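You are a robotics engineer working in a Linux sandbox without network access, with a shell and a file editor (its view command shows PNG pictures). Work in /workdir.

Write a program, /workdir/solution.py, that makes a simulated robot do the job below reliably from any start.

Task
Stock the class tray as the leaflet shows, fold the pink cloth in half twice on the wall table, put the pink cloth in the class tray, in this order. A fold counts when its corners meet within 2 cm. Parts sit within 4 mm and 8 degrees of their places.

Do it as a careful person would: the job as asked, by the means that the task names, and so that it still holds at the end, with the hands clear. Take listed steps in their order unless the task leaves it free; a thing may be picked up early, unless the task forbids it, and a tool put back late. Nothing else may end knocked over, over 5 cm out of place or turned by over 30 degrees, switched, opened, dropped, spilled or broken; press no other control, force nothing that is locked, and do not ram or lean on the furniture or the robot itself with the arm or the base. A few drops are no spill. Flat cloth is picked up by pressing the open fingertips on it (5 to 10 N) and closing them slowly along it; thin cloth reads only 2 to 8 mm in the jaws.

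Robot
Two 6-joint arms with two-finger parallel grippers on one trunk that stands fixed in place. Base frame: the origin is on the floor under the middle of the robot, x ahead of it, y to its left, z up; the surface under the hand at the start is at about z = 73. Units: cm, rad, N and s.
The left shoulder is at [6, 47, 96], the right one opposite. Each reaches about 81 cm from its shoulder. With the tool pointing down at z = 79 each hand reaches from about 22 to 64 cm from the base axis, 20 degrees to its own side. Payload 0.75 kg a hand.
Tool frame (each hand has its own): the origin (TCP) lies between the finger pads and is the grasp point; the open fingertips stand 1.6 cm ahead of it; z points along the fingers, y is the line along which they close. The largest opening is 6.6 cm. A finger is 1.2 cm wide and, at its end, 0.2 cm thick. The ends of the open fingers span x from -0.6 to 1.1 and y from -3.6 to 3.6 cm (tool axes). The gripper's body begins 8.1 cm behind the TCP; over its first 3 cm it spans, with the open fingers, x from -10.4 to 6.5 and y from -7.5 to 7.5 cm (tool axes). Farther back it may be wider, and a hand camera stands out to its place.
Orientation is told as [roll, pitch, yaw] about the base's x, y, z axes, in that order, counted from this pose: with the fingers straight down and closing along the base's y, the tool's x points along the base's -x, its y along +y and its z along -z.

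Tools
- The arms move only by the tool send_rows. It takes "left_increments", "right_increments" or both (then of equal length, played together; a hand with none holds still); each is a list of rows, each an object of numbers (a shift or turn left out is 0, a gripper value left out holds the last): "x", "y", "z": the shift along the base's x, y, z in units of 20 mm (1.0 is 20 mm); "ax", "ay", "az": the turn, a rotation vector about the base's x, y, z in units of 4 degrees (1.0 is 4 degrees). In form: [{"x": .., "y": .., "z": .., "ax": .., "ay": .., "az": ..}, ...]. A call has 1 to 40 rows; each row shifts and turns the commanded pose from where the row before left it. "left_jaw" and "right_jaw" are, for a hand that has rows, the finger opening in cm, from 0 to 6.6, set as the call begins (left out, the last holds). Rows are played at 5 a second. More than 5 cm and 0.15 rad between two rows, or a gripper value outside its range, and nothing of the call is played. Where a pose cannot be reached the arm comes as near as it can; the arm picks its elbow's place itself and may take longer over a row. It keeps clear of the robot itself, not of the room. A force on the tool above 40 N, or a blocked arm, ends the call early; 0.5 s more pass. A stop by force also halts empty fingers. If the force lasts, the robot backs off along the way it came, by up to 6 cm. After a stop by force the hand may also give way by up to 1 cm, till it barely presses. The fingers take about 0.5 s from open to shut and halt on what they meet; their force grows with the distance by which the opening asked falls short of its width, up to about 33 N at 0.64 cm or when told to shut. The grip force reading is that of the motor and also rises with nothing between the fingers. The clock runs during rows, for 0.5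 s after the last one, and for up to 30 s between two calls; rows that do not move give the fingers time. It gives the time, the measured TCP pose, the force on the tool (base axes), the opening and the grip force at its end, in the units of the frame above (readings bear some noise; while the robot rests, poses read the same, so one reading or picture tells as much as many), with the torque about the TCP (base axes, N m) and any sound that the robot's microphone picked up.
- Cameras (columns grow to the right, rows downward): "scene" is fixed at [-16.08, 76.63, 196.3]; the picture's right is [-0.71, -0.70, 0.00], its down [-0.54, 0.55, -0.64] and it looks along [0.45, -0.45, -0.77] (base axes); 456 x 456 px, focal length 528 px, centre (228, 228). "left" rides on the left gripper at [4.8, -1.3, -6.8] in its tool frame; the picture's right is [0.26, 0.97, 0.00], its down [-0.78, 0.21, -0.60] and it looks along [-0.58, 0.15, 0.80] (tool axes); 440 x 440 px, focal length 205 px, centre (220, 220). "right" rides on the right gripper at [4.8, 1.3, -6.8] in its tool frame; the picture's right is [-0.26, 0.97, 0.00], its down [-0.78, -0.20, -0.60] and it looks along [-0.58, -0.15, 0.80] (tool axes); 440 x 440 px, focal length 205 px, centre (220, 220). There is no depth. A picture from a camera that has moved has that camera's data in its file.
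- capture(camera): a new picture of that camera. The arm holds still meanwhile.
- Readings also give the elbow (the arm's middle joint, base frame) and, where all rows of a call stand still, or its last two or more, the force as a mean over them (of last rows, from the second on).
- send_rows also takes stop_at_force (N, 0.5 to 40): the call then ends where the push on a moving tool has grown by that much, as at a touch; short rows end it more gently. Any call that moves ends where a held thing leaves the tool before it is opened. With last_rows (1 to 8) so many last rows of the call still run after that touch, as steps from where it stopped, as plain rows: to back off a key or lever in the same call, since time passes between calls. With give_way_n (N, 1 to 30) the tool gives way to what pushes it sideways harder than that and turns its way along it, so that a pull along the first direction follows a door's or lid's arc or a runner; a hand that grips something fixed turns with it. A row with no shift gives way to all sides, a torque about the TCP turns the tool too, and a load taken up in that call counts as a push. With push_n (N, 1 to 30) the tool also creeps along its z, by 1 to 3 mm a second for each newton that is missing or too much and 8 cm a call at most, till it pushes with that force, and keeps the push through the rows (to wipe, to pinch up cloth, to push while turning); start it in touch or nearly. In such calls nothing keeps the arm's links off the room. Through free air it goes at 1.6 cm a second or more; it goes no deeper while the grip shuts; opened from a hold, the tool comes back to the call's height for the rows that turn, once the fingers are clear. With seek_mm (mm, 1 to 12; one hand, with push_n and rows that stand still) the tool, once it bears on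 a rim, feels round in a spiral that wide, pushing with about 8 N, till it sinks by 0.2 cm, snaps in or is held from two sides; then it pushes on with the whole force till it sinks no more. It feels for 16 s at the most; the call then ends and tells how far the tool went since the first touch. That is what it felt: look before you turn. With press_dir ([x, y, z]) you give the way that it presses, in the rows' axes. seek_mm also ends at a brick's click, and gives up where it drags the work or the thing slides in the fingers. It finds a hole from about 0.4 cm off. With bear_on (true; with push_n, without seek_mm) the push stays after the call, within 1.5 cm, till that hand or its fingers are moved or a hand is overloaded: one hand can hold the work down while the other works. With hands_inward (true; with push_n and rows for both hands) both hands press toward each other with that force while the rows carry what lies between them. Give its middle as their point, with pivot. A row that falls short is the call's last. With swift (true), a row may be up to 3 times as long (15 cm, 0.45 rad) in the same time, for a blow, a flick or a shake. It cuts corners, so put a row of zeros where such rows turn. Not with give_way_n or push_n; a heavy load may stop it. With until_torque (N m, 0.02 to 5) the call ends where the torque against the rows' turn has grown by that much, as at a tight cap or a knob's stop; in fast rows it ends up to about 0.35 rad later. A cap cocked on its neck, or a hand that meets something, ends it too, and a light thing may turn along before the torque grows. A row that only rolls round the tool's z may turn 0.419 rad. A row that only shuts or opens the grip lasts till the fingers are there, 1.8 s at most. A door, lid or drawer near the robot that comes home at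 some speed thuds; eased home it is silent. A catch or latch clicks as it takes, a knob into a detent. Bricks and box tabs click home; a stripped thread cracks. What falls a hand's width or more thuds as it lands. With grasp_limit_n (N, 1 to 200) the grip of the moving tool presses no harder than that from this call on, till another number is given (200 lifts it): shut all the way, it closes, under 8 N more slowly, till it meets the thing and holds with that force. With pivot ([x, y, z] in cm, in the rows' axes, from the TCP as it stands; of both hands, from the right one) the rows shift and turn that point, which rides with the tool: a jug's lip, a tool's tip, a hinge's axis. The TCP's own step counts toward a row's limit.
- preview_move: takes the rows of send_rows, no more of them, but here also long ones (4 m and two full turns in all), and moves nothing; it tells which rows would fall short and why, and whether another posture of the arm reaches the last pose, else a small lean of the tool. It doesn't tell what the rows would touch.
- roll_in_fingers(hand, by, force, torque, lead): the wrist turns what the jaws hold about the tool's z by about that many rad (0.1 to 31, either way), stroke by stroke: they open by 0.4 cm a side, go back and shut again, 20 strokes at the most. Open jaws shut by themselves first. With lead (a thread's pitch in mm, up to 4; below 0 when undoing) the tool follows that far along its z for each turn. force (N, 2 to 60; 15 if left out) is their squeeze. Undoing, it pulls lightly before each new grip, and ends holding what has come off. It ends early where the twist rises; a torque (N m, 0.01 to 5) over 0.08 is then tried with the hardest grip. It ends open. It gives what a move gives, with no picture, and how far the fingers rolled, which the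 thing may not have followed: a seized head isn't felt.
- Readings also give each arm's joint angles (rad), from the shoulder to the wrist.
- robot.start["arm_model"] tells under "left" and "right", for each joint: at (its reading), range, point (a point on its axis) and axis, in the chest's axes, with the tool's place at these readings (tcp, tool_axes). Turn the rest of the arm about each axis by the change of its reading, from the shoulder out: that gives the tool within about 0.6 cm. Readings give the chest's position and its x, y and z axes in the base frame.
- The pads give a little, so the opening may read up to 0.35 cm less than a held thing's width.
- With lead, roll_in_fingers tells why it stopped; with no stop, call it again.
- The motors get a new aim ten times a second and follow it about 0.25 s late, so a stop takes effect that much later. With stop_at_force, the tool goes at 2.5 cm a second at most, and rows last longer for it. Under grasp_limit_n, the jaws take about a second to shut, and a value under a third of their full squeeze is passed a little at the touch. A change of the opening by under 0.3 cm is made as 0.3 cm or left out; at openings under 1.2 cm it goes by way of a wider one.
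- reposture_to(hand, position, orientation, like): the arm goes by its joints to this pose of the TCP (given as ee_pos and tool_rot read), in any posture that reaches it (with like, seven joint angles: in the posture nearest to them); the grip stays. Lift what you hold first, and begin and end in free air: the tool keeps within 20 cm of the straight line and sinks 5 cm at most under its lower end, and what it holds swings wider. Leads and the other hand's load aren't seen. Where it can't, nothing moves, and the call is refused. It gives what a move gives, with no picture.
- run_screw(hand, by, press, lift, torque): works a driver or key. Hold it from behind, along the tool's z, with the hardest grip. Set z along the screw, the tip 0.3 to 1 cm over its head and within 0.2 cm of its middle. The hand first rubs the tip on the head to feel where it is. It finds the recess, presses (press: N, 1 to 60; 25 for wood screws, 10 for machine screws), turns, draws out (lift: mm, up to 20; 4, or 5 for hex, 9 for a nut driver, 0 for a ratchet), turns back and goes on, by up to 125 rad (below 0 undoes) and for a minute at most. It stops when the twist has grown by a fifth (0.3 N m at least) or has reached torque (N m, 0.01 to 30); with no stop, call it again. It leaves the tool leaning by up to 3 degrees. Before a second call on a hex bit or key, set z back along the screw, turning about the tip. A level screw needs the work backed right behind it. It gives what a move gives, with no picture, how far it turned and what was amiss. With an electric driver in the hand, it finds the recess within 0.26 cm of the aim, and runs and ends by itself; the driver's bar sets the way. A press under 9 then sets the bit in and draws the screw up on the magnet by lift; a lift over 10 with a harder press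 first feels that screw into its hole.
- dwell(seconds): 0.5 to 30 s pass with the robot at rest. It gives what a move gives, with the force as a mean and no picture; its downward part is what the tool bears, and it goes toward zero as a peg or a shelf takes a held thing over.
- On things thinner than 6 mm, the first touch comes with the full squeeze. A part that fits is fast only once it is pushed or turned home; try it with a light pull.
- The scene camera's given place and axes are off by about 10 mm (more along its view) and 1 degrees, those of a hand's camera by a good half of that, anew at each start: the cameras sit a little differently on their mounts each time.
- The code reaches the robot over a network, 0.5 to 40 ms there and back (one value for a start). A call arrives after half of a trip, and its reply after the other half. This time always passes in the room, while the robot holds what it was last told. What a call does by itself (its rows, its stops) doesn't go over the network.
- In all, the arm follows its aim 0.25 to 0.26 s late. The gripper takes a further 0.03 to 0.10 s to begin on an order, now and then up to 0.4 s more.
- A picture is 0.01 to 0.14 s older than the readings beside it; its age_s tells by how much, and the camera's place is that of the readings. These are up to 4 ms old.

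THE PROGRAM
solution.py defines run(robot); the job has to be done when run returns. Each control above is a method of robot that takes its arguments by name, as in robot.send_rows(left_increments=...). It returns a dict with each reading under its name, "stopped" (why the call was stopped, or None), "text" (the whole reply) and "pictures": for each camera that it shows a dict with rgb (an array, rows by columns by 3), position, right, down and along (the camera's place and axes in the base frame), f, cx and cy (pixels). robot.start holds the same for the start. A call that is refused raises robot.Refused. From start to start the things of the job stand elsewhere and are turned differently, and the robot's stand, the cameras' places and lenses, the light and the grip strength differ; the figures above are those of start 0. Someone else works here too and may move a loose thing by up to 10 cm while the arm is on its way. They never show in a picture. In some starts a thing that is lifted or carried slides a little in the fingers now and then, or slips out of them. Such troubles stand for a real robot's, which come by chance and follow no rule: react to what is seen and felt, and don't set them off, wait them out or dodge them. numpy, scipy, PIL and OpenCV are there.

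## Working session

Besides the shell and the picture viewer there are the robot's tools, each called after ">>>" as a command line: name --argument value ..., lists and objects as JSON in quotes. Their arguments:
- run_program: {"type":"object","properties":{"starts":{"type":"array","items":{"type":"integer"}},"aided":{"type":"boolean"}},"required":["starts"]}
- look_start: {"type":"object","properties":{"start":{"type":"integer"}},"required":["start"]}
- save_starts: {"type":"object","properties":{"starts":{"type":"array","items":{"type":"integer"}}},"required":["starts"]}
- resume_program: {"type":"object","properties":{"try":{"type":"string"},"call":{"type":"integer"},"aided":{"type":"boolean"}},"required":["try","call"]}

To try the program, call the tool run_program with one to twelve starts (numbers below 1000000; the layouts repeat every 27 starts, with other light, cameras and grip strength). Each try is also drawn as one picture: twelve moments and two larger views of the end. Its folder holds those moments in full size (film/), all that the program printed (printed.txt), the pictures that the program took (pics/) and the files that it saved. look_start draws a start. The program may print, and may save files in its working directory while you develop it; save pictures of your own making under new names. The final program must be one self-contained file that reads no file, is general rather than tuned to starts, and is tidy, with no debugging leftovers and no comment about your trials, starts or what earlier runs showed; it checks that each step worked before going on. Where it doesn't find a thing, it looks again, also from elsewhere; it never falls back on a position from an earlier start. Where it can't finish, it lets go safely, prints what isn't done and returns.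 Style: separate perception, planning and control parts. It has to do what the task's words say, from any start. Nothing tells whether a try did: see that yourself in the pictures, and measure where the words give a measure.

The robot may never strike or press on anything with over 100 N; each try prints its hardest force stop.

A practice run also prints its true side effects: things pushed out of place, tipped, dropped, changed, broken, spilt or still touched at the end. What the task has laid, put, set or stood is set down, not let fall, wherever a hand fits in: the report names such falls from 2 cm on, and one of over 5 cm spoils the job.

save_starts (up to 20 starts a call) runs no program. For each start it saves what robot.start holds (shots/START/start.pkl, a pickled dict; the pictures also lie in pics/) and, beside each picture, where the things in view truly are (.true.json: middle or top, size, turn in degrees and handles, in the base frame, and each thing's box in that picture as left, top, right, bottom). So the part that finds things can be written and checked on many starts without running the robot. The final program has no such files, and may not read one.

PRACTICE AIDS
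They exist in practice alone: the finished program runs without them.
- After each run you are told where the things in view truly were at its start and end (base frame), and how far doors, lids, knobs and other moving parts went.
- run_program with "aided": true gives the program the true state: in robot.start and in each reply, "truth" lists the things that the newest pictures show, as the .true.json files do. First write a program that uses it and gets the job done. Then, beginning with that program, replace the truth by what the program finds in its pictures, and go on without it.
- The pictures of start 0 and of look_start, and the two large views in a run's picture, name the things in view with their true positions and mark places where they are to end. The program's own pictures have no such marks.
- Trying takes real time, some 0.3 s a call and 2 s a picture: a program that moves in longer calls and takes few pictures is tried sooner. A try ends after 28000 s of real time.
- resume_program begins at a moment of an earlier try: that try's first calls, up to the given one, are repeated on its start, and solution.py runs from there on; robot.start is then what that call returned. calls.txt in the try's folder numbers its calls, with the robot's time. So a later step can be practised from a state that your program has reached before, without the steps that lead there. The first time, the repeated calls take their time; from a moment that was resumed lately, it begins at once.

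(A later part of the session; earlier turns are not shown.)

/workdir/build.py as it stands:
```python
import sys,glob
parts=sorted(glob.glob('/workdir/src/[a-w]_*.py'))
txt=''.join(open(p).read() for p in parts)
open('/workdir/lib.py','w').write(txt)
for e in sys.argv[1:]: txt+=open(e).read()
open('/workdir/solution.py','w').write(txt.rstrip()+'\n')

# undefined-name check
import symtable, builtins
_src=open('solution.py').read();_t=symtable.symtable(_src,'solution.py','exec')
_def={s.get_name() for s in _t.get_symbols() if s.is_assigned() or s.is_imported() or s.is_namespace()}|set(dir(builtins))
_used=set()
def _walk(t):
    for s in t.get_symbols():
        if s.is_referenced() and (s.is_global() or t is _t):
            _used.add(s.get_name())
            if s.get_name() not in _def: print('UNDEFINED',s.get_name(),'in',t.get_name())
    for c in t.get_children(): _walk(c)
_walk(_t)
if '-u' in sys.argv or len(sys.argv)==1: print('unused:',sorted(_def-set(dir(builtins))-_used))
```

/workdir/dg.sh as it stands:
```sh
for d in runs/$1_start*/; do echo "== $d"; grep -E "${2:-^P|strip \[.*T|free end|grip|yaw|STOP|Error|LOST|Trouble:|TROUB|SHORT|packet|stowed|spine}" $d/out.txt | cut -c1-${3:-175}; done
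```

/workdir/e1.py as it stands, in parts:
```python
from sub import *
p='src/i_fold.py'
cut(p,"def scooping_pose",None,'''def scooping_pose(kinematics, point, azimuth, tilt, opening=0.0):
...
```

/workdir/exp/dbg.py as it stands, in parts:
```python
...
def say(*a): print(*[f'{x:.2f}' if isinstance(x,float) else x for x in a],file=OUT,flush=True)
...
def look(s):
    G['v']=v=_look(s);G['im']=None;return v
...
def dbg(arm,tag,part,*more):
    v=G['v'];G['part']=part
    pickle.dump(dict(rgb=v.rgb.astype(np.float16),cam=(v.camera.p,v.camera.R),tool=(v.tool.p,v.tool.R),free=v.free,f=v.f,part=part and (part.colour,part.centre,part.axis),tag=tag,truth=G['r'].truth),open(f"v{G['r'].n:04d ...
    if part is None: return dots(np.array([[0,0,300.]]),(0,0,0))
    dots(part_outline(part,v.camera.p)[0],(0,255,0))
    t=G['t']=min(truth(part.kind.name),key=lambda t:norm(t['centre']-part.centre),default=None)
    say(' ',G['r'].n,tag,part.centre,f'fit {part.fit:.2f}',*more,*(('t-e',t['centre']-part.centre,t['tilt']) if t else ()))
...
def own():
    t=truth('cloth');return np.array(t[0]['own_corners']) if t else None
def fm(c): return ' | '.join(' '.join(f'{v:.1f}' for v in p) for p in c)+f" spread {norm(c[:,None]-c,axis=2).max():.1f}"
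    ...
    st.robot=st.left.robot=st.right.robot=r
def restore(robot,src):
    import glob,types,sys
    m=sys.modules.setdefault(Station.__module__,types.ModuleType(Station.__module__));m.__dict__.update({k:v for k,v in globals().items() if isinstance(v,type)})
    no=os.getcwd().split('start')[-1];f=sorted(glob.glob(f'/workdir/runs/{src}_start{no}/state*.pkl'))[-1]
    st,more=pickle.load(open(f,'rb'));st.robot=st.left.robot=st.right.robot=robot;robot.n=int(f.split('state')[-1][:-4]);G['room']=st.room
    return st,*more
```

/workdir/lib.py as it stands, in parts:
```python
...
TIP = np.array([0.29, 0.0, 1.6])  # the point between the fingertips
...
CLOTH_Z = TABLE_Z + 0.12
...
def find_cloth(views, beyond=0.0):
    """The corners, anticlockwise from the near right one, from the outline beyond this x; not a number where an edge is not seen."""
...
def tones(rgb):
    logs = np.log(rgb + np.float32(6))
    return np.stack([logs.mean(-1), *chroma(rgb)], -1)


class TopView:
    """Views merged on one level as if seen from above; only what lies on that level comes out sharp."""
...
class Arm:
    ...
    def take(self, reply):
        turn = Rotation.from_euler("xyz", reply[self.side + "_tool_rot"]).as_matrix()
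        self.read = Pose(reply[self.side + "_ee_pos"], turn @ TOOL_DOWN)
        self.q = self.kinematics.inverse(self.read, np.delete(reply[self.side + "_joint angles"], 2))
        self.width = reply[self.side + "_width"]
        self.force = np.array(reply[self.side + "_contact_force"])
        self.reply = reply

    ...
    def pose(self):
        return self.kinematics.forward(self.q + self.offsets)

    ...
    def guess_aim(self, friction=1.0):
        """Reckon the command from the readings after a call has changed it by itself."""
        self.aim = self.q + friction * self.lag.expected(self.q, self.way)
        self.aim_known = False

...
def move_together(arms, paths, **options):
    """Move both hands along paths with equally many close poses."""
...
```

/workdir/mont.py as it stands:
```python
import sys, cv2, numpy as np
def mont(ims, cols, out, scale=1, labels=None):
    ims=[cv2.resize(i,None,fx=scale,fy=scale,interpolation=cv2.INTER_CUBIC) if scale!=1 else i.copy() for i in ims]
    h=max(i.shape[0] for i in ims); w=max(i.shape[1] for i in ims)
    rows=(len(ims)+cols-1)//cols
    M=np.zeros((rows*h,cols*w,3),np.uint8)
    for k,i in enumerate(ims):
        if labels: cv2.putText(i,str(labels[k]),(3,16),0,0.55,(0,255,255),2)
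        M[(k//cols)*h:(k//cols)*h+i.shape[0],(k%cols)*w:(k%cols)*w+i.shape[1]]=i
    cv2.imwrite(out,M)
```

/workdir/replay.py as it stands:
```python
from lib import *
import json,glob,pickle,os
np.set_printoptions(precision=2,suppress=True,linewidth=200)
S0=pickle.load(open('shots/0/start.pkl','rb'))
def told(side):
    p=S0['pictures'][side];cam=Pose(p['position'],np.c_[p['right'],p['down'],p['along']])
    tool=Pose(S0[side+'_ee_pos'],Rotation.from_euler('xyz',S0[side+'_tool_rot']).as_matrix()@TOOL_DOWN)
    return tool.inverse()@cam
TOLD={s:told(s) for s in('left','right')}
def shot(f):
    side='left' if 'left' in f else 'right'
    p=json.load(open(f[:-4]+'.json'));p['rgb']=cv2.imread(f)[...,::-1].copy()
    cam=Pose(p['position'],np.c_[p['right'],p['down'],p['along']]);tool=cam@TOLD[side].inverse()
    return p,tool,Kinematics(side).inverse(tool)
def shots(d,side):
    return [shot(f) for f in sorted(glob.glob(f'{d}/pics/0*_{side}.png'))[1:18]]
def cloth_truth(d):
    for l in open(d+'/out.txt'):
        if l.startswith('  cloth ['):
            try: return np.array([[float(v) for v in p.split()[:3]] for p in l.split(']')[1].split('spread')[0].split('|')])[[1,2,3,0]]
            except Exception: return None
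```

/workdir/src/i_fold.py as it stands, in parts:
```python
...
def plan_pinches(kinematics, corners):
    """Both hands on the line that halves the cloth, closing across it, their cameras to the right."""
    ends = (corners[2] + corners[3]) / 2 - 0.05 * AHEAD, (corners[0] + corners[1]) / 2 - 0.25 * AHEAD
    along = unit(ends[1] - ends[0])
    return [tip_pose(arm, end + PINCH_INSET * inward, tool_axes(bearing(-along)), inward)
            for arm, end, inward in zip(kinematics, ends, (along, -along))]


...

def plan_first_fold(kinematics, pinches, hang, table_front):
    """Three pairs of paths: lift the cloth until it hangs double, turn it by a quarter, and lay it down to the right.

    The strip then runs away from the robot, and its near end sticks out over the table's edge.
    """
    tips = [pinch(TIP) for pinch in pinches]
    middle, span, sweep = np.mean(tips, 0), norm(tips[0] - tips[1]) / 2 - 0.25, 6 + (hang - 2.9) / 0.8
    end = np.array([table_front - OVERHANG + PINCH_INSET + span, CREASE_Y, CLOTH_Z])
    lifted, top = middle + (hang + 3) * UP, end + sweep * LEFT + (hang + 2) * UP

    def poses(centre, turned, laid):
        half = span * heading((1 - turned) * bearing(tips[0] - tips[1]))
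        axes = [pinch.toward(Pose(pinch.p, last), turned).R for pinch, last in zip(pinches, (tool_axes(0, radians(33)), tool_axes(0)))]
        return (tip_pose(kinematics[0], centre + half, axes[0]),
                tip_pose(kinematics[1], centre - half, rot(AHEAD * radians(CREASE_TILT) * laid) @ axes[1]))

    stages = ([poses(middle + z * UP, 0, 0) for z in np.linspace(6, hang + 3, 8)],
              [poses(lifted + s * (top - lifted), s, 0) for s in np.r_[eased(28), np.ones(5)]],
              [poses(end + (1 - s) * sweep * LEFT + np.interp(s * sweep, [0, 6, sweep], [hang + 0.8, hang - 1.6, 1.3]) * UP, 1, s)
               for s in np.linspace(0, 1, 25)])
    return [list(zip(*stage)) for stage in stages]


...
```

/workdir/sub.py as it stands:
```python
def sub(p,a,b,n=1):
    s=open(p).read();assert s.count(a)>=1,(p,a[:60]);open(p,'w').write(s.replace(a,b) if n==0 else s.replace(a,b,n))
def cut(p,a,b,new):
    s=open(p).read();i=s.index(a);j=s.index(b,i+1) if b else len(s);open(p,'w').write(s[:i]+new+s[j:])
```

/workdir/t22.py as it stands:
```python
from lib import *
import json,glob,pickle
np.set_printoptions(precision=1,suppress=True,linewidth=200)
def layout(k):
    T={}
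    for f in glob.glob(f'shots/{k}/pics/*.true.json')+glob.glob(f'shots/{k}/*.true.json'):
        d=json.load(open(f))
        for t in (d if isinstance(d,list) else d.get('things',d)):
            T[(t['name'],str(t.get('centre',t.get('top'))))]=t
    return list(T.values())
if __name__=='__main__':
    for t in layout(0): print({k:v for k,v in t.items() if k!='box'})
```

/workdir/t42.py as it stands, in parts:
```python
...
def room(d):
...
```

```bash
cd /workdir && sh dg.sh 069 "^P.*(f1|pinch)|grab|lifted|LOST|^ +[0-9]+ strip" 210 | sed 's/array//g; s/strip \[.*\] T/strip T/; s/ spread [0-9.]*//' | awk '/==/{n=0} /strip T/{n++; if(n>1) next} {print}' | grep -v "lifted" | sed 's/\[ */[/g; s/  */ /g' | cut -c1-150
```

```text
== runs/069_start272/
 LOST AIM right [0.46 -3.81 2.2 -0.43 -0.4 0.61] [0.64 1.01 0.72 0.01 0.87 -0.03]
 grab [(([0.07, -0.27, 0.19]), 0.21, 0), (([0.1 , 0.64, 0.01]), 0.0, 0)]
P pinch 3.20 [1.7 -1.7 1.9 1.2]
 grab [(([0.8 , -0.44, 0.22]), 0.21, 0), (([0.18, 0.5 , 0.05]), 0.17, 2)]
P pinch 3.20 [2.3 -0.7 1.5 -1.4]
P 179 f1 -0.3 16.1 -11.0 | -1.9 -17.5 -11.4 | 4.4 -17.1 -10.7 | 0.2 15.9 -11.0 0.21 tip [-0.31 14.51 0.27]
P 181 f1 17.0 -0.5 -10.3 | -16.4 1.9 -10.4 | -16.3 -2.4 -13.5 | 16.8 -0.6 -10.7 0.19 tip [14.2 0.01 -0.1 ]
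P 183 f1 17.5 8.0 -1.3 | -16.2 9.9 -1.2 | -16.0 11.1 -1.6 | 17.4 8.3 -1.3 0.19 tip [14.07 0.1 -0.26]
 191 strip T 63.7 12.7 73.2 | 30.1 13.8 73.1 | 30.4 15.1 72.7 | 63.7 13.0 73.1
== runs/069_start275/
 grab [(([0.76, -0.32, -0.05]), 0.17, 0), (([0.47, 0.68, 0.09]), 0.22, 5)]
P pinch 3.20 [2.4 -1. 2.8 -1.3]
P 125 f1 0.2 15.7 -12.4 | -2.3 -17.9 -10.5 | 0.3 -16.9 -12.5 | 0.7 16.3 -12.5 0.17 tip [0.11 14.26 0.07]
 LOST AIM right [0.06 -2.37 3.85 1.6 -3.34 -1.41] [1.2 1.06 0.59 -0.02 0.71 1.18]
P 127 f1 15.9 0.5 -11.9 | -17.9 0.4 -10.2 | -16.6 -1.1 -13.2 | 16.3 -1.5 -12.3 0.17 tip [14.1 0.04 -0.29]
P 129 f1 16.4 10.5 -1.1 | -17.4 9.7 -1.6 | -16.4 11.4 -1.7 | 17.0 10.9 -1.1 0.17 tip [14.13 0.09 -0.11]
 137 strip T 62.5 14.6 73.2 | 28.9 13.3 72.1 | 30.0 15.1 72.2 | 63.2 15.0 73.2
== runs/069_start276/
 grab [(([0.61, -0.74, 0.2 ]), 0.18, 0), (([0.25, 0.56, 0.11]), 0.18, 0)]
P pinch 3.20 [2.1 -1. 1.6 -2.2]
P 105 f1 0.9 16.5 -12.8 | 0.0 -17.2 -11.8 | 0.5 -17.5 -11.3 | 1.6 15.9 -12.8 0.15 tip [0.23 13.98 0.03]
P 107 f1 17.7 -1.2 -11.9 | -16.2 -0.2 -12.3 | -16.0 -1.9 -12.3 | 17.0 -2.4 -12.1 0.18 tip [14.03 -0.13 -0.13]
P 109 f1 17.9 11.3 -1.3 | -16.1 11.8 -1.6 | -16.2 10.8 -2.1 | 17.2 11.3 -1.3 0.18 tip [13.97 0.12 0.13]
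 117 strip T 58.3 15.4 73.1 | 24.3 15.5 72.6 | 24.5 14.7 72.1 | 57.7 15.3 73.1
 LOST AIM right [0.64 23.54 -20.56 -23.82 25.44 37.36] [1.29 1.17 1.08 -1.9 0.84 1.08]
 LOST AIM right [0.85 25.09 -23.97 -23.12 24.36 35.54] [1.29 1.17 1.08 -1.9 0.84 1.09]
 LOST AIM right [1.04 27.65 -28.8 -22.52 22.95 33.54] [1.29 1.17 1.08 -1.9 0.84 1.09]
 LOST AIM right [2.18 -6.97 7.51 0.47 -5.86 1.67] [0.82 0.83 0.76 -0.03 1.31 -0.03]
 LOST AIM right [0.29 29.17 -29.11 -30.1 26.08 42.51] [1.29 1.17 1.05 -1.8 0.78 0.91]
 LOST AIM right [1.71 0.18 -6.63 -2.44 4.33 3.6 ] [0.44 0.85 0.77 0.25 1.35 0.47]
== runs/069_start277/
 grab [(([0.79, -0.49, 0.05]), 0.2, 0), (([0.59, 1.01, 0.14]), 0.2, 6)]
P pinch 3.20 [3.1 -0.2 2.5 -2.7]
P 105 f1 -0.7 18.1 -9.6 | -1.4 -15.5 -12.8 | 1.0 -17.1 -10.9 | 0.6 15.8 -12.7 0.20 tip [0.02 14.17 0.24]
P 107 f1 16.5 1.4 -10.7 | -17.1 2.5 -12.0 | -18.0 -1.6 -11.2 | 14.2 -4.3 -11.9 0.20 tip [13.82 0.3 -0.07]
P 109 f1 16.6 11.7 -1.6 | -17.2 12.1 -2.1 | -17.9 9.4 -3.3 | 7.4 2.8 -1.7 0.20 tip [14.04 -0.11 -0.01]
 117 strip T 58.8 15.3 73.1 | 24.9 15.8 72.8 | 24.5 13.4 71.3 | 49.5 6.4 73.1
== runs/069_start280/
 grab [(([0.77, -0.69, 0.13]), 0.22, 0), (([0.7 , 0.64, -0.11]), 0.22, 0)]
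P pinch 3.20 [2.3 -1.1 2.1 -1.4]
P 129 f1 0.4 16.6 -12.7 | -0.6 -17.2 -12.6 | 0.2 -16.9 -12.4 | 0.7 16.2 -12.7 0.19 tip [0.03 14.22 0.06]
P 131 f1 17.0 -0.1 -11.8 | -16.7 1.8 -11.7 | -16.4 -1.1 -12.1 | 16.1 -2.1 -12.2 0.19 tip [14.22 0.13 0.04]
P 133 f1 17.2 11.3 -1.3 | -16.2 12.1 -1.7 | -16.2 11.6 -2.2 | 16.8 10.7 -1.3 0.22 tip [14.23 0.01 0.37]
 141 strip T 63.5 15.2 73.1 | 30.1 15.9 72.7 | 30.2 15.5 72.3 | 63.2 14.7 73.1
== runs/069_start281/
 grab [(([0.75, -0.69, -0.02]), 0.18, 0), (([0.17, 0.35, 0.05]), 0.18, 1)]
P pinch 3.20 [2.4 -1.1 2.5 -1.6]
P 111 f1 0.9 15.7 -12.6 | -4.8 -16.6 -10.0 | -0.4 -16.9 -12.3 | 1.2 16.3 -12.4 0.18 tip [0.49 14.09 0.1 ]
P 113 f1 16.8 -0.4 -12.0 | -15.7 3.6 -9.6 | -16.3 -0.1 -13.0 | 17.0 -0.4 -12.3 0.18 tip [14.04 -0.01 -0.17]
P 115 f1 17.4 11.5 -1.5 | -16.5 10.3 -1.7 | -16.1 11.9 -2.0 | 17.4 10.6 -1.5 0.18 tip [13.89 0.02 0.04]
 123 strip T 58.3 15.6 73.1 | 24.4 14.2 72.9 | 24.8 15.8 72.5 | 58.3 14.7 73.1
== runs/069_start292/
 grab [(([0.8 , -0.59, 0.02]), 0.22, 0), (([0.78, 0.55, -0.18]), 0.22, 0)]
P pinch 3.20 [2.5 -0.9 2.3 -1.3]
P 108 f1 0.8 16.6 -12.6 | -0.0 -17.2 -12.5 | 0.4 -16.9 -12.3 | 1.5 16.0 -12.5 0.20 tip [0.38 14.19 0.08]
P 110 f1 17.6 1.3 -11.9 | -16.2 0.5 -11.2 | -15.8 -0.2 -11.6 | 17.0 -0.8 -12.2 0.20 tip [14.09 0.03 -0.21]
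P 112 f1 18.5 9.5 -1.3 | -15.3 12.2 -1.3 | -15.2 11.3 -1.6 | 17.7 9.4 -1.3 0.22 tip [14.24 0.08 0.28]
 120 strip T 59.7 13.5 73.1 | 25.8 15.9 73.1 | 26.0 15.2 72.8 | 58.8 13.4 73.1
 LOST AIM right [0.32 22.39 -21.06 -23.39 23.6 35.57] [1.29 1.18 1.09 -1.88 0.89 1.24]
 LOST AIM right [0.49 24.54 -25.3 -21.91 22.22 33.08] [1.29 1.18 1.09 -1.89 0.89 1.26]
 LOST AIM right [3.4 -4.99 4.01 0.57 2.85 0.63] [1.29 1.16 1.14 -1.89 0.9 1.33]
 LOST AIM right [0.13 23.08 -23.78 -17.18 22.18 26.14] [1.25 1.19 1.1 -2.05 0.9 1.39]
 LOST AIM right [0.62 24.88 -33.17 -5.66 12.63 4.68] [1.25 1.19 1.2 -2.24 1.05 1.73]
 LOST AIM right [0.81 27.73 -38.73 -4.57 10.3 1.9 ] [1.25 1.19 1.2 -2.24 1.05 1.74]
 LOST AIM right [3.65 -5.47 5.53 1.77 3.4 1.84] [1.25 1.17 1.26 -2.24 1.07 1.74]
 LOST AIM right [-0.28 29.99 -41.77 -4.68 10.85 3.02] [1.24 1.2 1.19 -2.29 1.02 1.68]
 LOST AIM right [1.73 0.83 -12.59 -3.73 8.67 7.9 ] [0.68 0.77 0.93 0.19 1.21 0.95]
== runs/069_start293/
 LOST AIM right [-0. 1.72 -4.96 0.2 2.3 -0.14] [0.81 1.05 0.42 0.03 1.62 -0.81]
 grab [(([0.73, -0.61, -0.24]), 0.16, 0), (([0.47, 0.57, 0.64]), 0.2, 4)]
P pinch 3.20 [2.2 -1.1 2.1 -1.3]
P 126 f1 -0.5 17.4 -12.2 | 0.5 -16.1 -13.1 | 1.5 -15.9 -13.0 | 1.1 16.8 -12.3 0.16 tip [0.22 14.08 -0.06]
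P 128 f1 17.8 -1.6 -11.0 | -15.7 1.7 -13.0 | -15.5 -0.0 -13.5 | 17.0 -2.2 -11.2 0.16 tip [14.14 0.1 0.17]
P 130 f1 18.4 10.4 -1.4 | -15.3 12.7 -1.3 | -15.4 12.2 -1.4 | 16.5 9.2 -1.4 0.16 tip [14.08 0.01 -0.15]
 138 strip T 65.0 14.4 73.1 | 31.4 16.7 73.2 | 31.4 16.2 73.1 | 63.2 13.2 73.1
 LOST AIM right [0.54 25.13 -22.92 -25.28 24.18 37.44] [1.29 1.2 1.04 -1.83 0.86 1.02]
 LOST AIM right [-0.05 21.99 -22.72 -21.9 23.82 32.46] [1.28 1.22 1.08 -1.91 0.88 1.12]
 LOST AIM right [0.64 24.33 -27.84 -20.88 22.68 29.3 ] [1.28 1.22 1.09 -1.92 0.88 1.14]
== runs/069_start295/
 grab [(([0.55, -0.42, 0.15]), 0.18, 0), (([0.82, 0.42, -0.18]), 0.21, 0)]
P pinch 3.20 [2.3 -1.1 2.1 -1.3]
P 108 f1 2.2 17.0 -10.8 | -0.5 -16.7 -12.4 | 0.0 -16.9 -12.2 | 3.6 15.6 -12.1 0.18 tip [0.07 14.3 -0.1 ]
P 110 f1 17.7 -0.3 -8.9 | -15.8 2.2 -12.0 | -16.3 -0.9 -12.2 | 15.8 -3.5 -12.6 0.18 tip [14.26 0.04 0.12]
P 112 f1 17.5 11.5 -1.0 | -16.3 12.1 -1.9 | -16.2 11.5 -3.1 | 14.0 8.3 -1.4 0.18 tip [14.2 -0.03 0.08]
 120 strip T 58.5 15.8 74.0 | 24.7 16.2 72.4 | 24.8 15.6 71.4 | 55.1 12.5 73.1
 LOST AIM left [3.22 10.02 -4.81 8.95 4.03 -7.52] [0.73 0.38 2.56 2.16 0.58 -1.28]
 LOST AIM left [8.69 11.59 -11.88 10.5 -0.97 -1.73] [0.73 0.39 2.56 2.15 0.59 -1.28]
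 LOST AIM left [4.75 8.28 -10.32 6.6 4.61 -0.72] [0.74 0.4 2.55 2.16 0.59 -1.28]
 LOST AIM left [3.94 9.8 -9.45 7.55 6.79 -3.42] [0.75 0.4 2.55 2.17 0.59 -1.28]
 LOST AIM left [3.19 10.65 -8.64 8.56 7.83 -4.97] [0.74 0.4 2.54 2.15 0.6 -1.28]
 LOST AIM left [2.4 11.44 -8.09 7.78 8.69 -5.93] [0.74 0.4 2.54 2.17 0.6 -1.29]
== runs/069_start320/
 grab [(([0.85, -0.61, -0.05]), 0.2, 0), (([0.62, 0.92, 0.1 ]), 0.2, 6)]
P pinch 3.20 [2.4 -1.1 2.2 -1.4]
P 130 f1 -0.3 17.2 -12.3 | -0.4 -16.4 -12.7 | 0.8 -16.2 -12.6 | 0.4 16.6 -12.3 0.20 tip [0.05 14.2 0.06]
P 132 f1 17.1 -0.7 -11.8 | -16.6 1.9 -11.7 | -16.2 0.2 -12.2 | 16.2 -1.7 -12.1 0.20 tip [14.14 -0.2 -0.21]
P 134 f1 18.1 10.9 -1.3 | -15.5 12.4 -1.3 | -15.7 11.9 -1.7 | 17.4 11.0 -1.3 0.20 tip [14.06 0.07 0.12]
 142 strip T 64.4 14.7 73.1 | 30.7 16.1 73.1 | 30.7 15.6 72.8 | 63.8 14.8 73.1
```

```bash
cd /workdir && python - <<'E'
from sub import *
sub('src/i_fold.py','def plan_first_fold(kinematics, pinches, hang, table_front):','def plan_first_fold(kinematics, pinches, hang, table_front, STRETCH=-0.25):')
sub('src/i_fold.py','norm(tips[0] - tips[1]) / 2 - 0.25,','norm(tips[0] - tips[1]) / 2 + STRETCH,')
sub('exp/dbg.py',"robot.n=int(f.split('state')[-1][:-4]);G['room']=st.room","robot.n=int(f.split('state')[-1][:-4]);G['room']=st.room\n    if again:\n        robot.n=0\n        for a in st.arms: a.take(robot.start);a.guess_aim(0.5)")
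sub('exp/dbg.py',"def restore(robot,src):","def restore(robot,src,again=False):")
E
cat > exp/t1.py <<'E'
def scene(tag):
    p=G['r'].r.capture(camera='scene')['pictures']['scene'];cv2.imwrite(f'sc_{tag}.png',p['rgb'][...,::-1])
def go(robot):
    st,F,c=restore(robot,'069',True);L,R=st.arms;K=F.kinematics
    P=plan_pinches(K,st.room.cloth);front=st.room.low[0]
    def rep(tag):
        L.look();O=(L.pose(TIP)+R.pose(TIP))/2;o=own()
        say('P',tag,None if o is None else fm(o-O),L.width,R.width,f'span {norm(L.pose(TIP)-R.pose(TIP))-norm(P[0](TIP)-P[1](TIP)):.2f}',(L.force-R.force)/2);scene(tag)
    move_together(st.arms,plan_first_fold(K,P,F.hang,front,-0.25)[0]);rep('a')
    for s in (0.2,0.6):
        up=plan_first_fold(K,P,F.hang,front,s)[0];move_together(st.arms,[[p[-1]]*3 for p in up]);rep(f'b{s}')
    for tag,p in zip(('turn','lay'),plan_first_fold(K,P,F.hang,front,0.5)[1:]):
        move_together(st.arms,p);rep(tag)
E
python build.py exp/dbg.py exp/t1.py; sed -n '101,105p' runs/069_start277/calls.txt
```

```text
101 131.0 s capture
102 132.1 s send_rows
103 133.3 s send_rows
104 135.5 s send_rows
105 135.5 s capture
```

>>> resume_program --try "069_start277" --call 103 --aided true

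```text
start 277: the program ran to its end; ended at 151 s after 15 calls; force stops 0; side effects: class cloth is still touched; picture: runs/070_start277/film.png
truly, at the start (base frame, cm): class tray middle [54.5, -26.6, 76.4], turned -91.0 degrees; ribbon spool middle [42.5, 40.8, 74.5], turned -165.0 degrees; ribbon spool middle [68.8, 44.6, 73.9], turned -164.0 degrees; ribbon spool middle [32.8, 49.5, 74.5], turned 48.0 degrees; ribbon spool middle [31.1, 57.0, 73.9], turned -33.0 degrees; ribbon spool middle [52.8, 47.0, 74.5], turned -5.0 degrees; stamen tube middle [53.0, 30.0, 76.4], turned -48.0 degrees; stamen tube middle [38.2, 56.5, 76.4], turned -63.0 degrees; stamen tube middle [51.9, 41.3, 77.0], turned -133.0 degrees; stamen tube middle [69.1, 54.2, 76.4], turned -60.0 degrees; tint pot middle [43.8, 56.1, 75.1], turned -10.0 degrees; tint pot middle [46.5, 31.4, 74.3], turned 5.0 degrees; pink cloth middle [42.4, 10.4, 73.1], its own corners [[28.1, 26.6, 73.1], [28.8, -6.6, 73.1], [56.5, -5.4, 73.1], [56.0, 26.7, 73.1]], 98% lying open; wall table top [51.0, 10.0, 73.0], turned -90.0 degrees; class tray top [48.8, -26.5, 73.5], turned -91.0 degrees; parts board middle [47.2, 44.5, 74.1], turned -90.0 degrees
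truly, at the end (base frame, cm): class tray middle [54.5, -26.6, 76.4], turned -91.0 degrees; ribbon spool middle [42.5, 40.8, 74.5], turned -165.0 degrees; ribbon spool middle [68.8, 44.6, 73.9], turned -164.0 degrees; ribbon spool middle [32.8, 49.5, 74.5], turned 48.0 degrees; ribbon spool middle [31.1, 57.0, 73.9], turned -33.0 degrees; ribbon spool middle [52.8, 47.0, 74.5], turned -5.0 degrees; stamen tube middle [53.0, 30.0, 76.4], turned -48.0 degrees; stamen tube middle [38.2, 56.5, 76.4], turned -63.0 degrees; stamen tube middle [51.9, 41.3, 77.0], turned -133.0 degrees; stamen tube middle [69.1, 54.2, 76.4], turned -60.0 degrees; tint pot middle [43.8, 56.1, 75.1], turned -10.0 degrees; tint pot middle [46.5, 31.4, 74.3], turned 5.0 degrees; pink cloth middle [42.3, 9.1, 73.4], its own corners [[59.6, 15.1, 73.1], [25.7, 16.3, 73.1], [25.4, 14.4, 72.7], [58.8, 14.3, 73.1]], 47% lying open; wall table top [51.0, 10.0, 73.0], turned -90.0 degrees; leaflet middle [67.4, 8.0, 87.7], turned -88.0 degrees; parts board middle [47.2, 44.5, 74.1], turned -90.0 degrees
```

>>> resume_program --try "069_start281" --call 109 --aided true

```text
start 281: the program ran to its end; ended at 160 s after 15 calls; force stops 0; side effects: class cloth is still touched; picture: runs/071_start281/film.png
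truly, at the start (base frame, cm): class tray middle [49.5, -26.5, 76.4], turned -91.0 degrees; ribbon spool middle [32.8, 58.9, 73.9], turned -67.0 degrees; ribbon spool middle [41.3, 57.9, 73.9], turned 71.0 degrees; ribbon spool middle [29.8, 48.5, 74.2], turned 97.0 degrees; ribbon spool middle [67.4, 44.4, 73.9], turned 115.0 degrees; ribbon spool middle [36.9, 45.5, 74.5], turned -173.0 degrees; stamen tube middle [56.1, 43.2, 77.0], turned -44.0 degrees; stamen tube middle [46.2, 46.2, 77.0], turned 144.0 degrees; stamen tube middle [61.6, 50.9, 77.0], turned -179.0 degrees; stamen tube middle [47.2, 30.2, 76.4], turned 177.0 degrees; tint pot middle [32.6, 31.5, 74.3], turned -171.0 degrees; tint pot middle [56.9, 56.0, 75.1], turned -115.0 degrees; pink cloth middle [44.3, 8.7, 73.1], its own corners [[29.0, 24.0, 73.1], [31.8, -9.1, 73.1], [59.3, -6.2, 73.1], [56.8, 25.8, 73.1]], 99% lying open; wall table top [51.0, 10.0, 73.0], turned -90.0 degrees; class tray top [43.7, -26.4, 73.5], turned -91.0 degrees; parts board middle [47.2, 44.5, 74.1], turned -90.0 degrees
truly, at the end (base frame, cm): class tray middle [49.5, -26.5, 76.4], turned -91.0 degrees; ribbon spool middle [32.8, 58.9, 73.9], turned -67.0 degrees; ribbon spool middle [41.3, 57.9, 73.9], turned 71.0 degrees; ribbon spool middle [29.8, 48.5, 74.2], turned 97.0 degrees; ribbon spool middle [67.4, 44.4, 73.9], turned 115.0 degrees; ribbon spool middle [36.9, 45.5, 74.5], turned -173.0 degrees; stamen tube middle [56.1, 43.2, 77.0], turned -44.0 degrees; stamen tube middle [46.2, 46.2, 77.0], turned 144.0 degrees; stamen tube middle [61.6, 50.9, 77.0], turned -179.0 degrees; stamen tube middle [47.2, 30.2, 76.4], turned 177.0 degrees; tint pot middle [32.6, 31.5, 74.3], turned -171.0 degrees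; tint pot middle [56.9, 56.0, 75.1], turned -115.0 degrees; pink cloth middle [42.1, 8.8, 73.4], its own corners [[59.2, 14.4, 73.1], [25.2, 14.4, 73.1], [25.6, 15.8, 72.8], [59.0, 14.6, 73.1]], 46% lying open; wall table top [51.0, 10.0, 73.0], turned -90.0 degrees; class tray top [43.7, -26.4, 73.5], turned -91.0 degrees; leaflet middle [68.3, 9.2, 87.7], turned -88.0 degrees
```

```bash
cd /workdir; for d in runs/07[01]_*; do echo $d; cat $d/out.txt | cut -c1-200; done
```

```text
runs/070_start277
  LOST AIM right [-0.13 -2.73  5.32  0.09 -3.41 -0.08] [ 0.82  0.91  0.54 -0.01  1.47 -0.83]
P a -1.2 16.9 -11.4 | -2.2 -16.6 -10.7 | 0.3 -18.2 -9.1 | 1.9 14.4 -14.2 spread 35.2 0.20 0.20 span -0.93 [ 3.25  0.05 -0.55]
P b0.2 -0.4 18.2 -9.4 | -1.3 -15.3 -13.4 | 1.1 -17.0 -11.2 | 1.7 16.1 -12.0 spread 35.3 0.20 0.20 span -0.34 [ -1.95 -19.    -0.75]
P b0.6 -0.6 17.7 -10.6 | -1.6 -16.0 -12.3 | 0.6 -17.4 -10.3 | 1.8 15.7 -12.8 spread 35.1 0.20 0.20 span -0.12 [ 8.6  -8.85  2.8 ]
  LOST AIM right [ 2.28 -1.32 -5.39 -4.81  3.06  4.97] [1.26 0.97 0.78 0.04 0.62 1.12]
P turn 16.8 -0.0 -10.0 | -16.8 1.6 -12.9 | -17.4 -1.0 -11.9 | 15.6 -1.7 -11.8 spread 34.3 0.20 0.20 span -0.22 [ -0.95 -16.25  -0.7 ]
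P lay 16.9 11.2 -1.4 | -17.0 12.4 -1.4 | -17.3 10.5 -1.8 | 16.1 10.4 -1.4 spread 34.2 0.20 0.20 span 0.17 [-3.2  -2.    0.15]
end 10 151.10 31.94 0.72
runs/071_start281
  LOST AIM right [ 0.04 -2.72  3.33  0.64 -2.11 -0.35] [ 0.78  0.89  0.62  0.04  1.52 -0.76]
P a 1.2 15.2 -13.1 | -4.9 -15.9 -9.5 | -0.5 -17.4 -11.7 | 1.4 15.8 -12.9 spread 33.3 0.18 0.16 span -1.01 [-1.1 -0.3 -0.9]
P b0.2 1.1 15.4 -12.9 | -4.7 -16.6 -9.8 | -0.7 -17.2 -12.0 | 1.7 16.0 -12.8 spread 33.4 0.18 0.16 span 0.52 [-4.3  -3.25 -1.3 ]
P b0.6 1.0 15.8 -12.7 | -4.7 -16.3 -10.3 | -0.8 -17.0 -12.1 | 1.5 16.2 -12.6 spread 33.3 0.18 0.16 span 0.87 [-0.95 -1.55 -1.45]
P turn 16.6 -0.3 -12.5 | -15.9 4.2 -9.3 | -16.5 -1.6 -12.5 | 16.8 -0.9 -12.9 spread 33.3 0.18 0.16 span 0.55 [ 5.4   0.   -2.75]
P lay 17.6 10.5 -1.4 | -16.4 10.5 -1.4 | -16.0 11.9 -1.7 | 17.4 10.7 -1.4 spread 34.0 0.18 0.16 span 0.70 [-8.35  7.1   1.35]
end 10 160.10 42.08 0.68
```

```bash
cd /workdir && python - <<'E'
import cv2
from mont import mont
ims=[];L=[]
for d in ('070_start277','071_start281'):
    for t in ('a','b0.6','turn','lay'):
        im=cv2.imread(f'runs/{d}/sc_{t}.png');ims.append(cv2.resize(im[90:300,110:320],None,fx=1.8,fy=1.8,interpolation=cv2.INTER_CUBIC));L.append(d[-3:]+t)
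mont(ims,4,'v/m.png',1,L)
E
```

```text
(no output)
```

View /workdir/v/m.png

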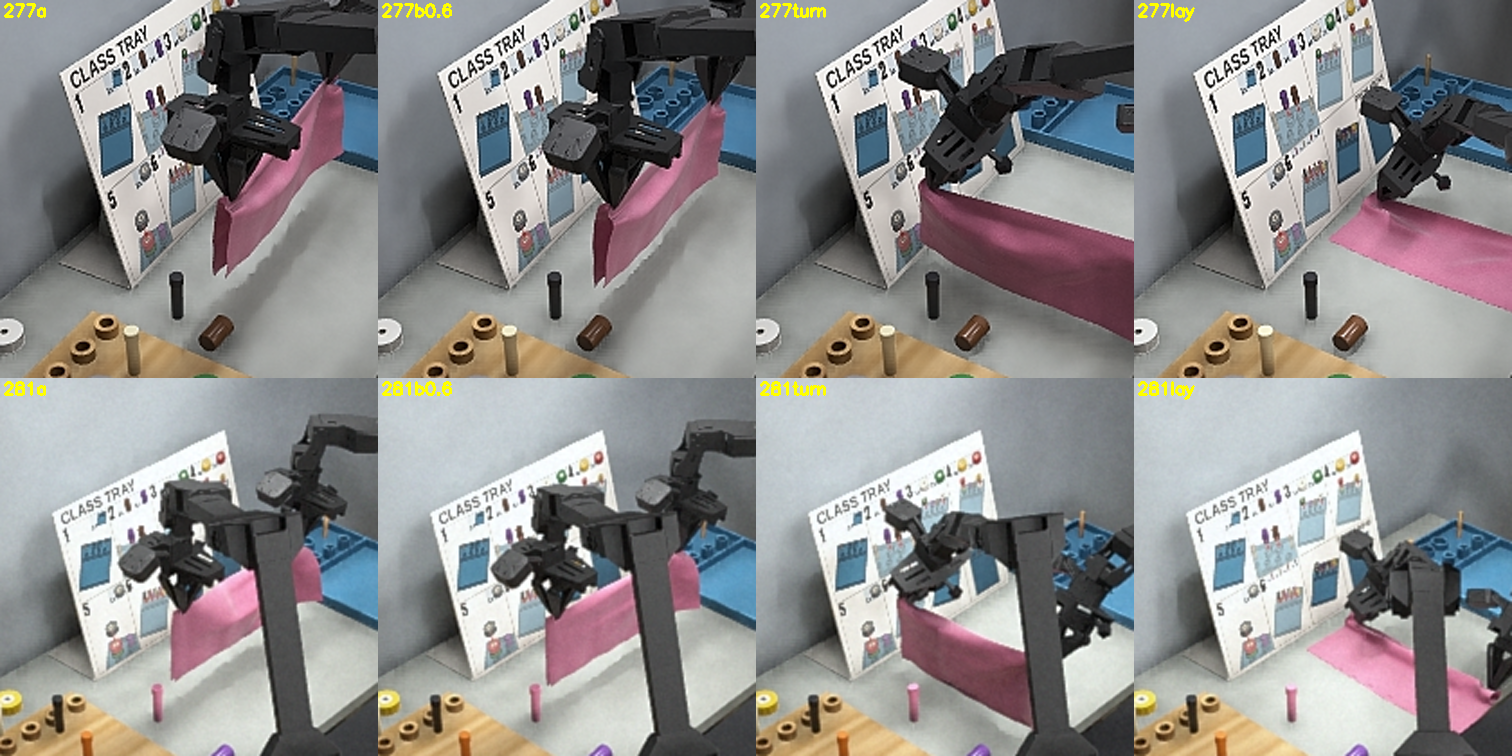

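```bash
cd /workdir && cat > t43.py <<'E'
from t42 import *
from mont import mont
ims=[];L=[]
for no in (275,276,277,281,295,280,272,292):
    d=f'runs/069_start{no}';V,pv,tv,miss,O=room(d);vs=V[0]+V[1];cl=find_cloth(vs)
    TopView.CELL=0.1;top=TopView(vs,cl.min(0)-1,cl.max(0)+1,CLOTH_Z);TopView.CELL=0.2
    b=top.tones[...,0];b=b-cv2.GaussianBlur(b,(0,0),25);im=np.clip(128+b*900,0,255).astype(np.uint8)
    ims.append(cv2.cvtColor(im[::-1,::-1].copy(),cv2.COLOR_GRAY2BGR));L.append(no)
mont(ims,4,'v/m.png',1,L)
E
OMP_NUM_THREADS=1 python t43.py
```

```text
(no output)
```

View /workdir/v/m.png

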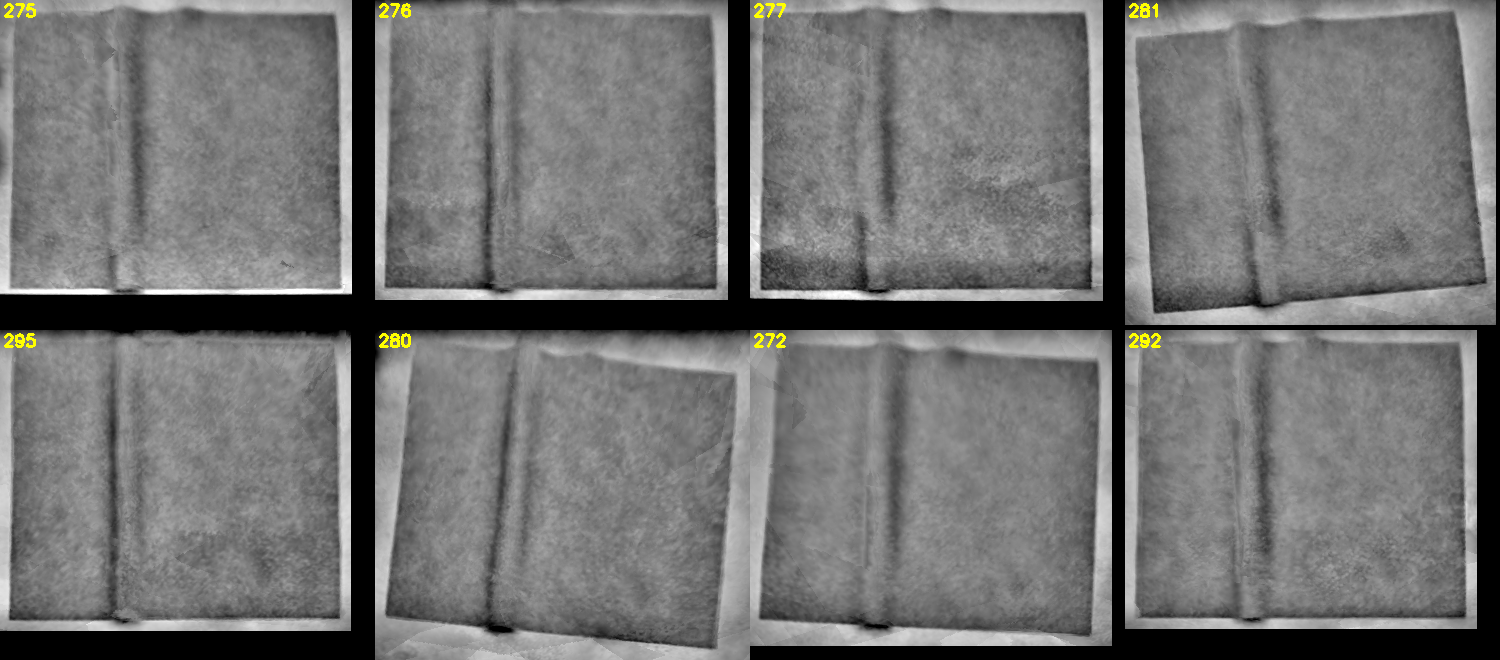

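```bash
cd /workdir && python - <<'E'
import cv2,glob,re
from mont import mont
ims=[];L=[]
for no in (275,281,277,276,280,292,320,295):
    d=f'runs/069_start{no}';n=int(re.findall(r'P (\d+) f1',open(d+'/out.txt').read())[0])
    fs=[f for f in sorted(glob.glob(d+'/pics/*_right.png')) if int(f.split('/')[-1][:3])<=n]
    im=cv2.imread(fs[-1])[::-1,::-1];ims.append(cv2.resize(im[130:400,90:360],None,fx=1.4,fy=1.4,interpolation=cv2.INTER_CUBIC));L.append(no)
mont(ims,4,'v/m.png',1,L)
E
grep -h "tilt" runs/069_start{275,281,277,276,280,292}/out.txt | tr -d '\n' | sed 's/  tilt//g'
```

```text
 [-0.75, -0.82] [-0.51, -0.42] [-0.06, -0.42] [-0.06, -0.02] [-0.57, -0.01] [-0.68, -0.12] [-0.28, -0.12] [0.12, -0.18] [0.12, -0.24] [-0.51, -0.0] [-0.39, -0.0] [0.12, -0.06] [-0.86, -1.18] [-0.34, -0.35] [-0.34, -0.35] [-0.18, -0.16] [-0.94, -0.77] [-0.48, -0.72] [-0.19, -0.08] [-0.93, -1.21] [-0.52, -0.29] [-0.57, 0.11] [-0.0, 0.11] [-0.0, -0.29] [-0.0, -0.29] [-0.0, -0.11] [-1.03, -0.72] [-0.35, -0.48] [-0.34, -0.06] [0.06, -0.08] [0.06, -0.08] [0.0, -0.08]
```

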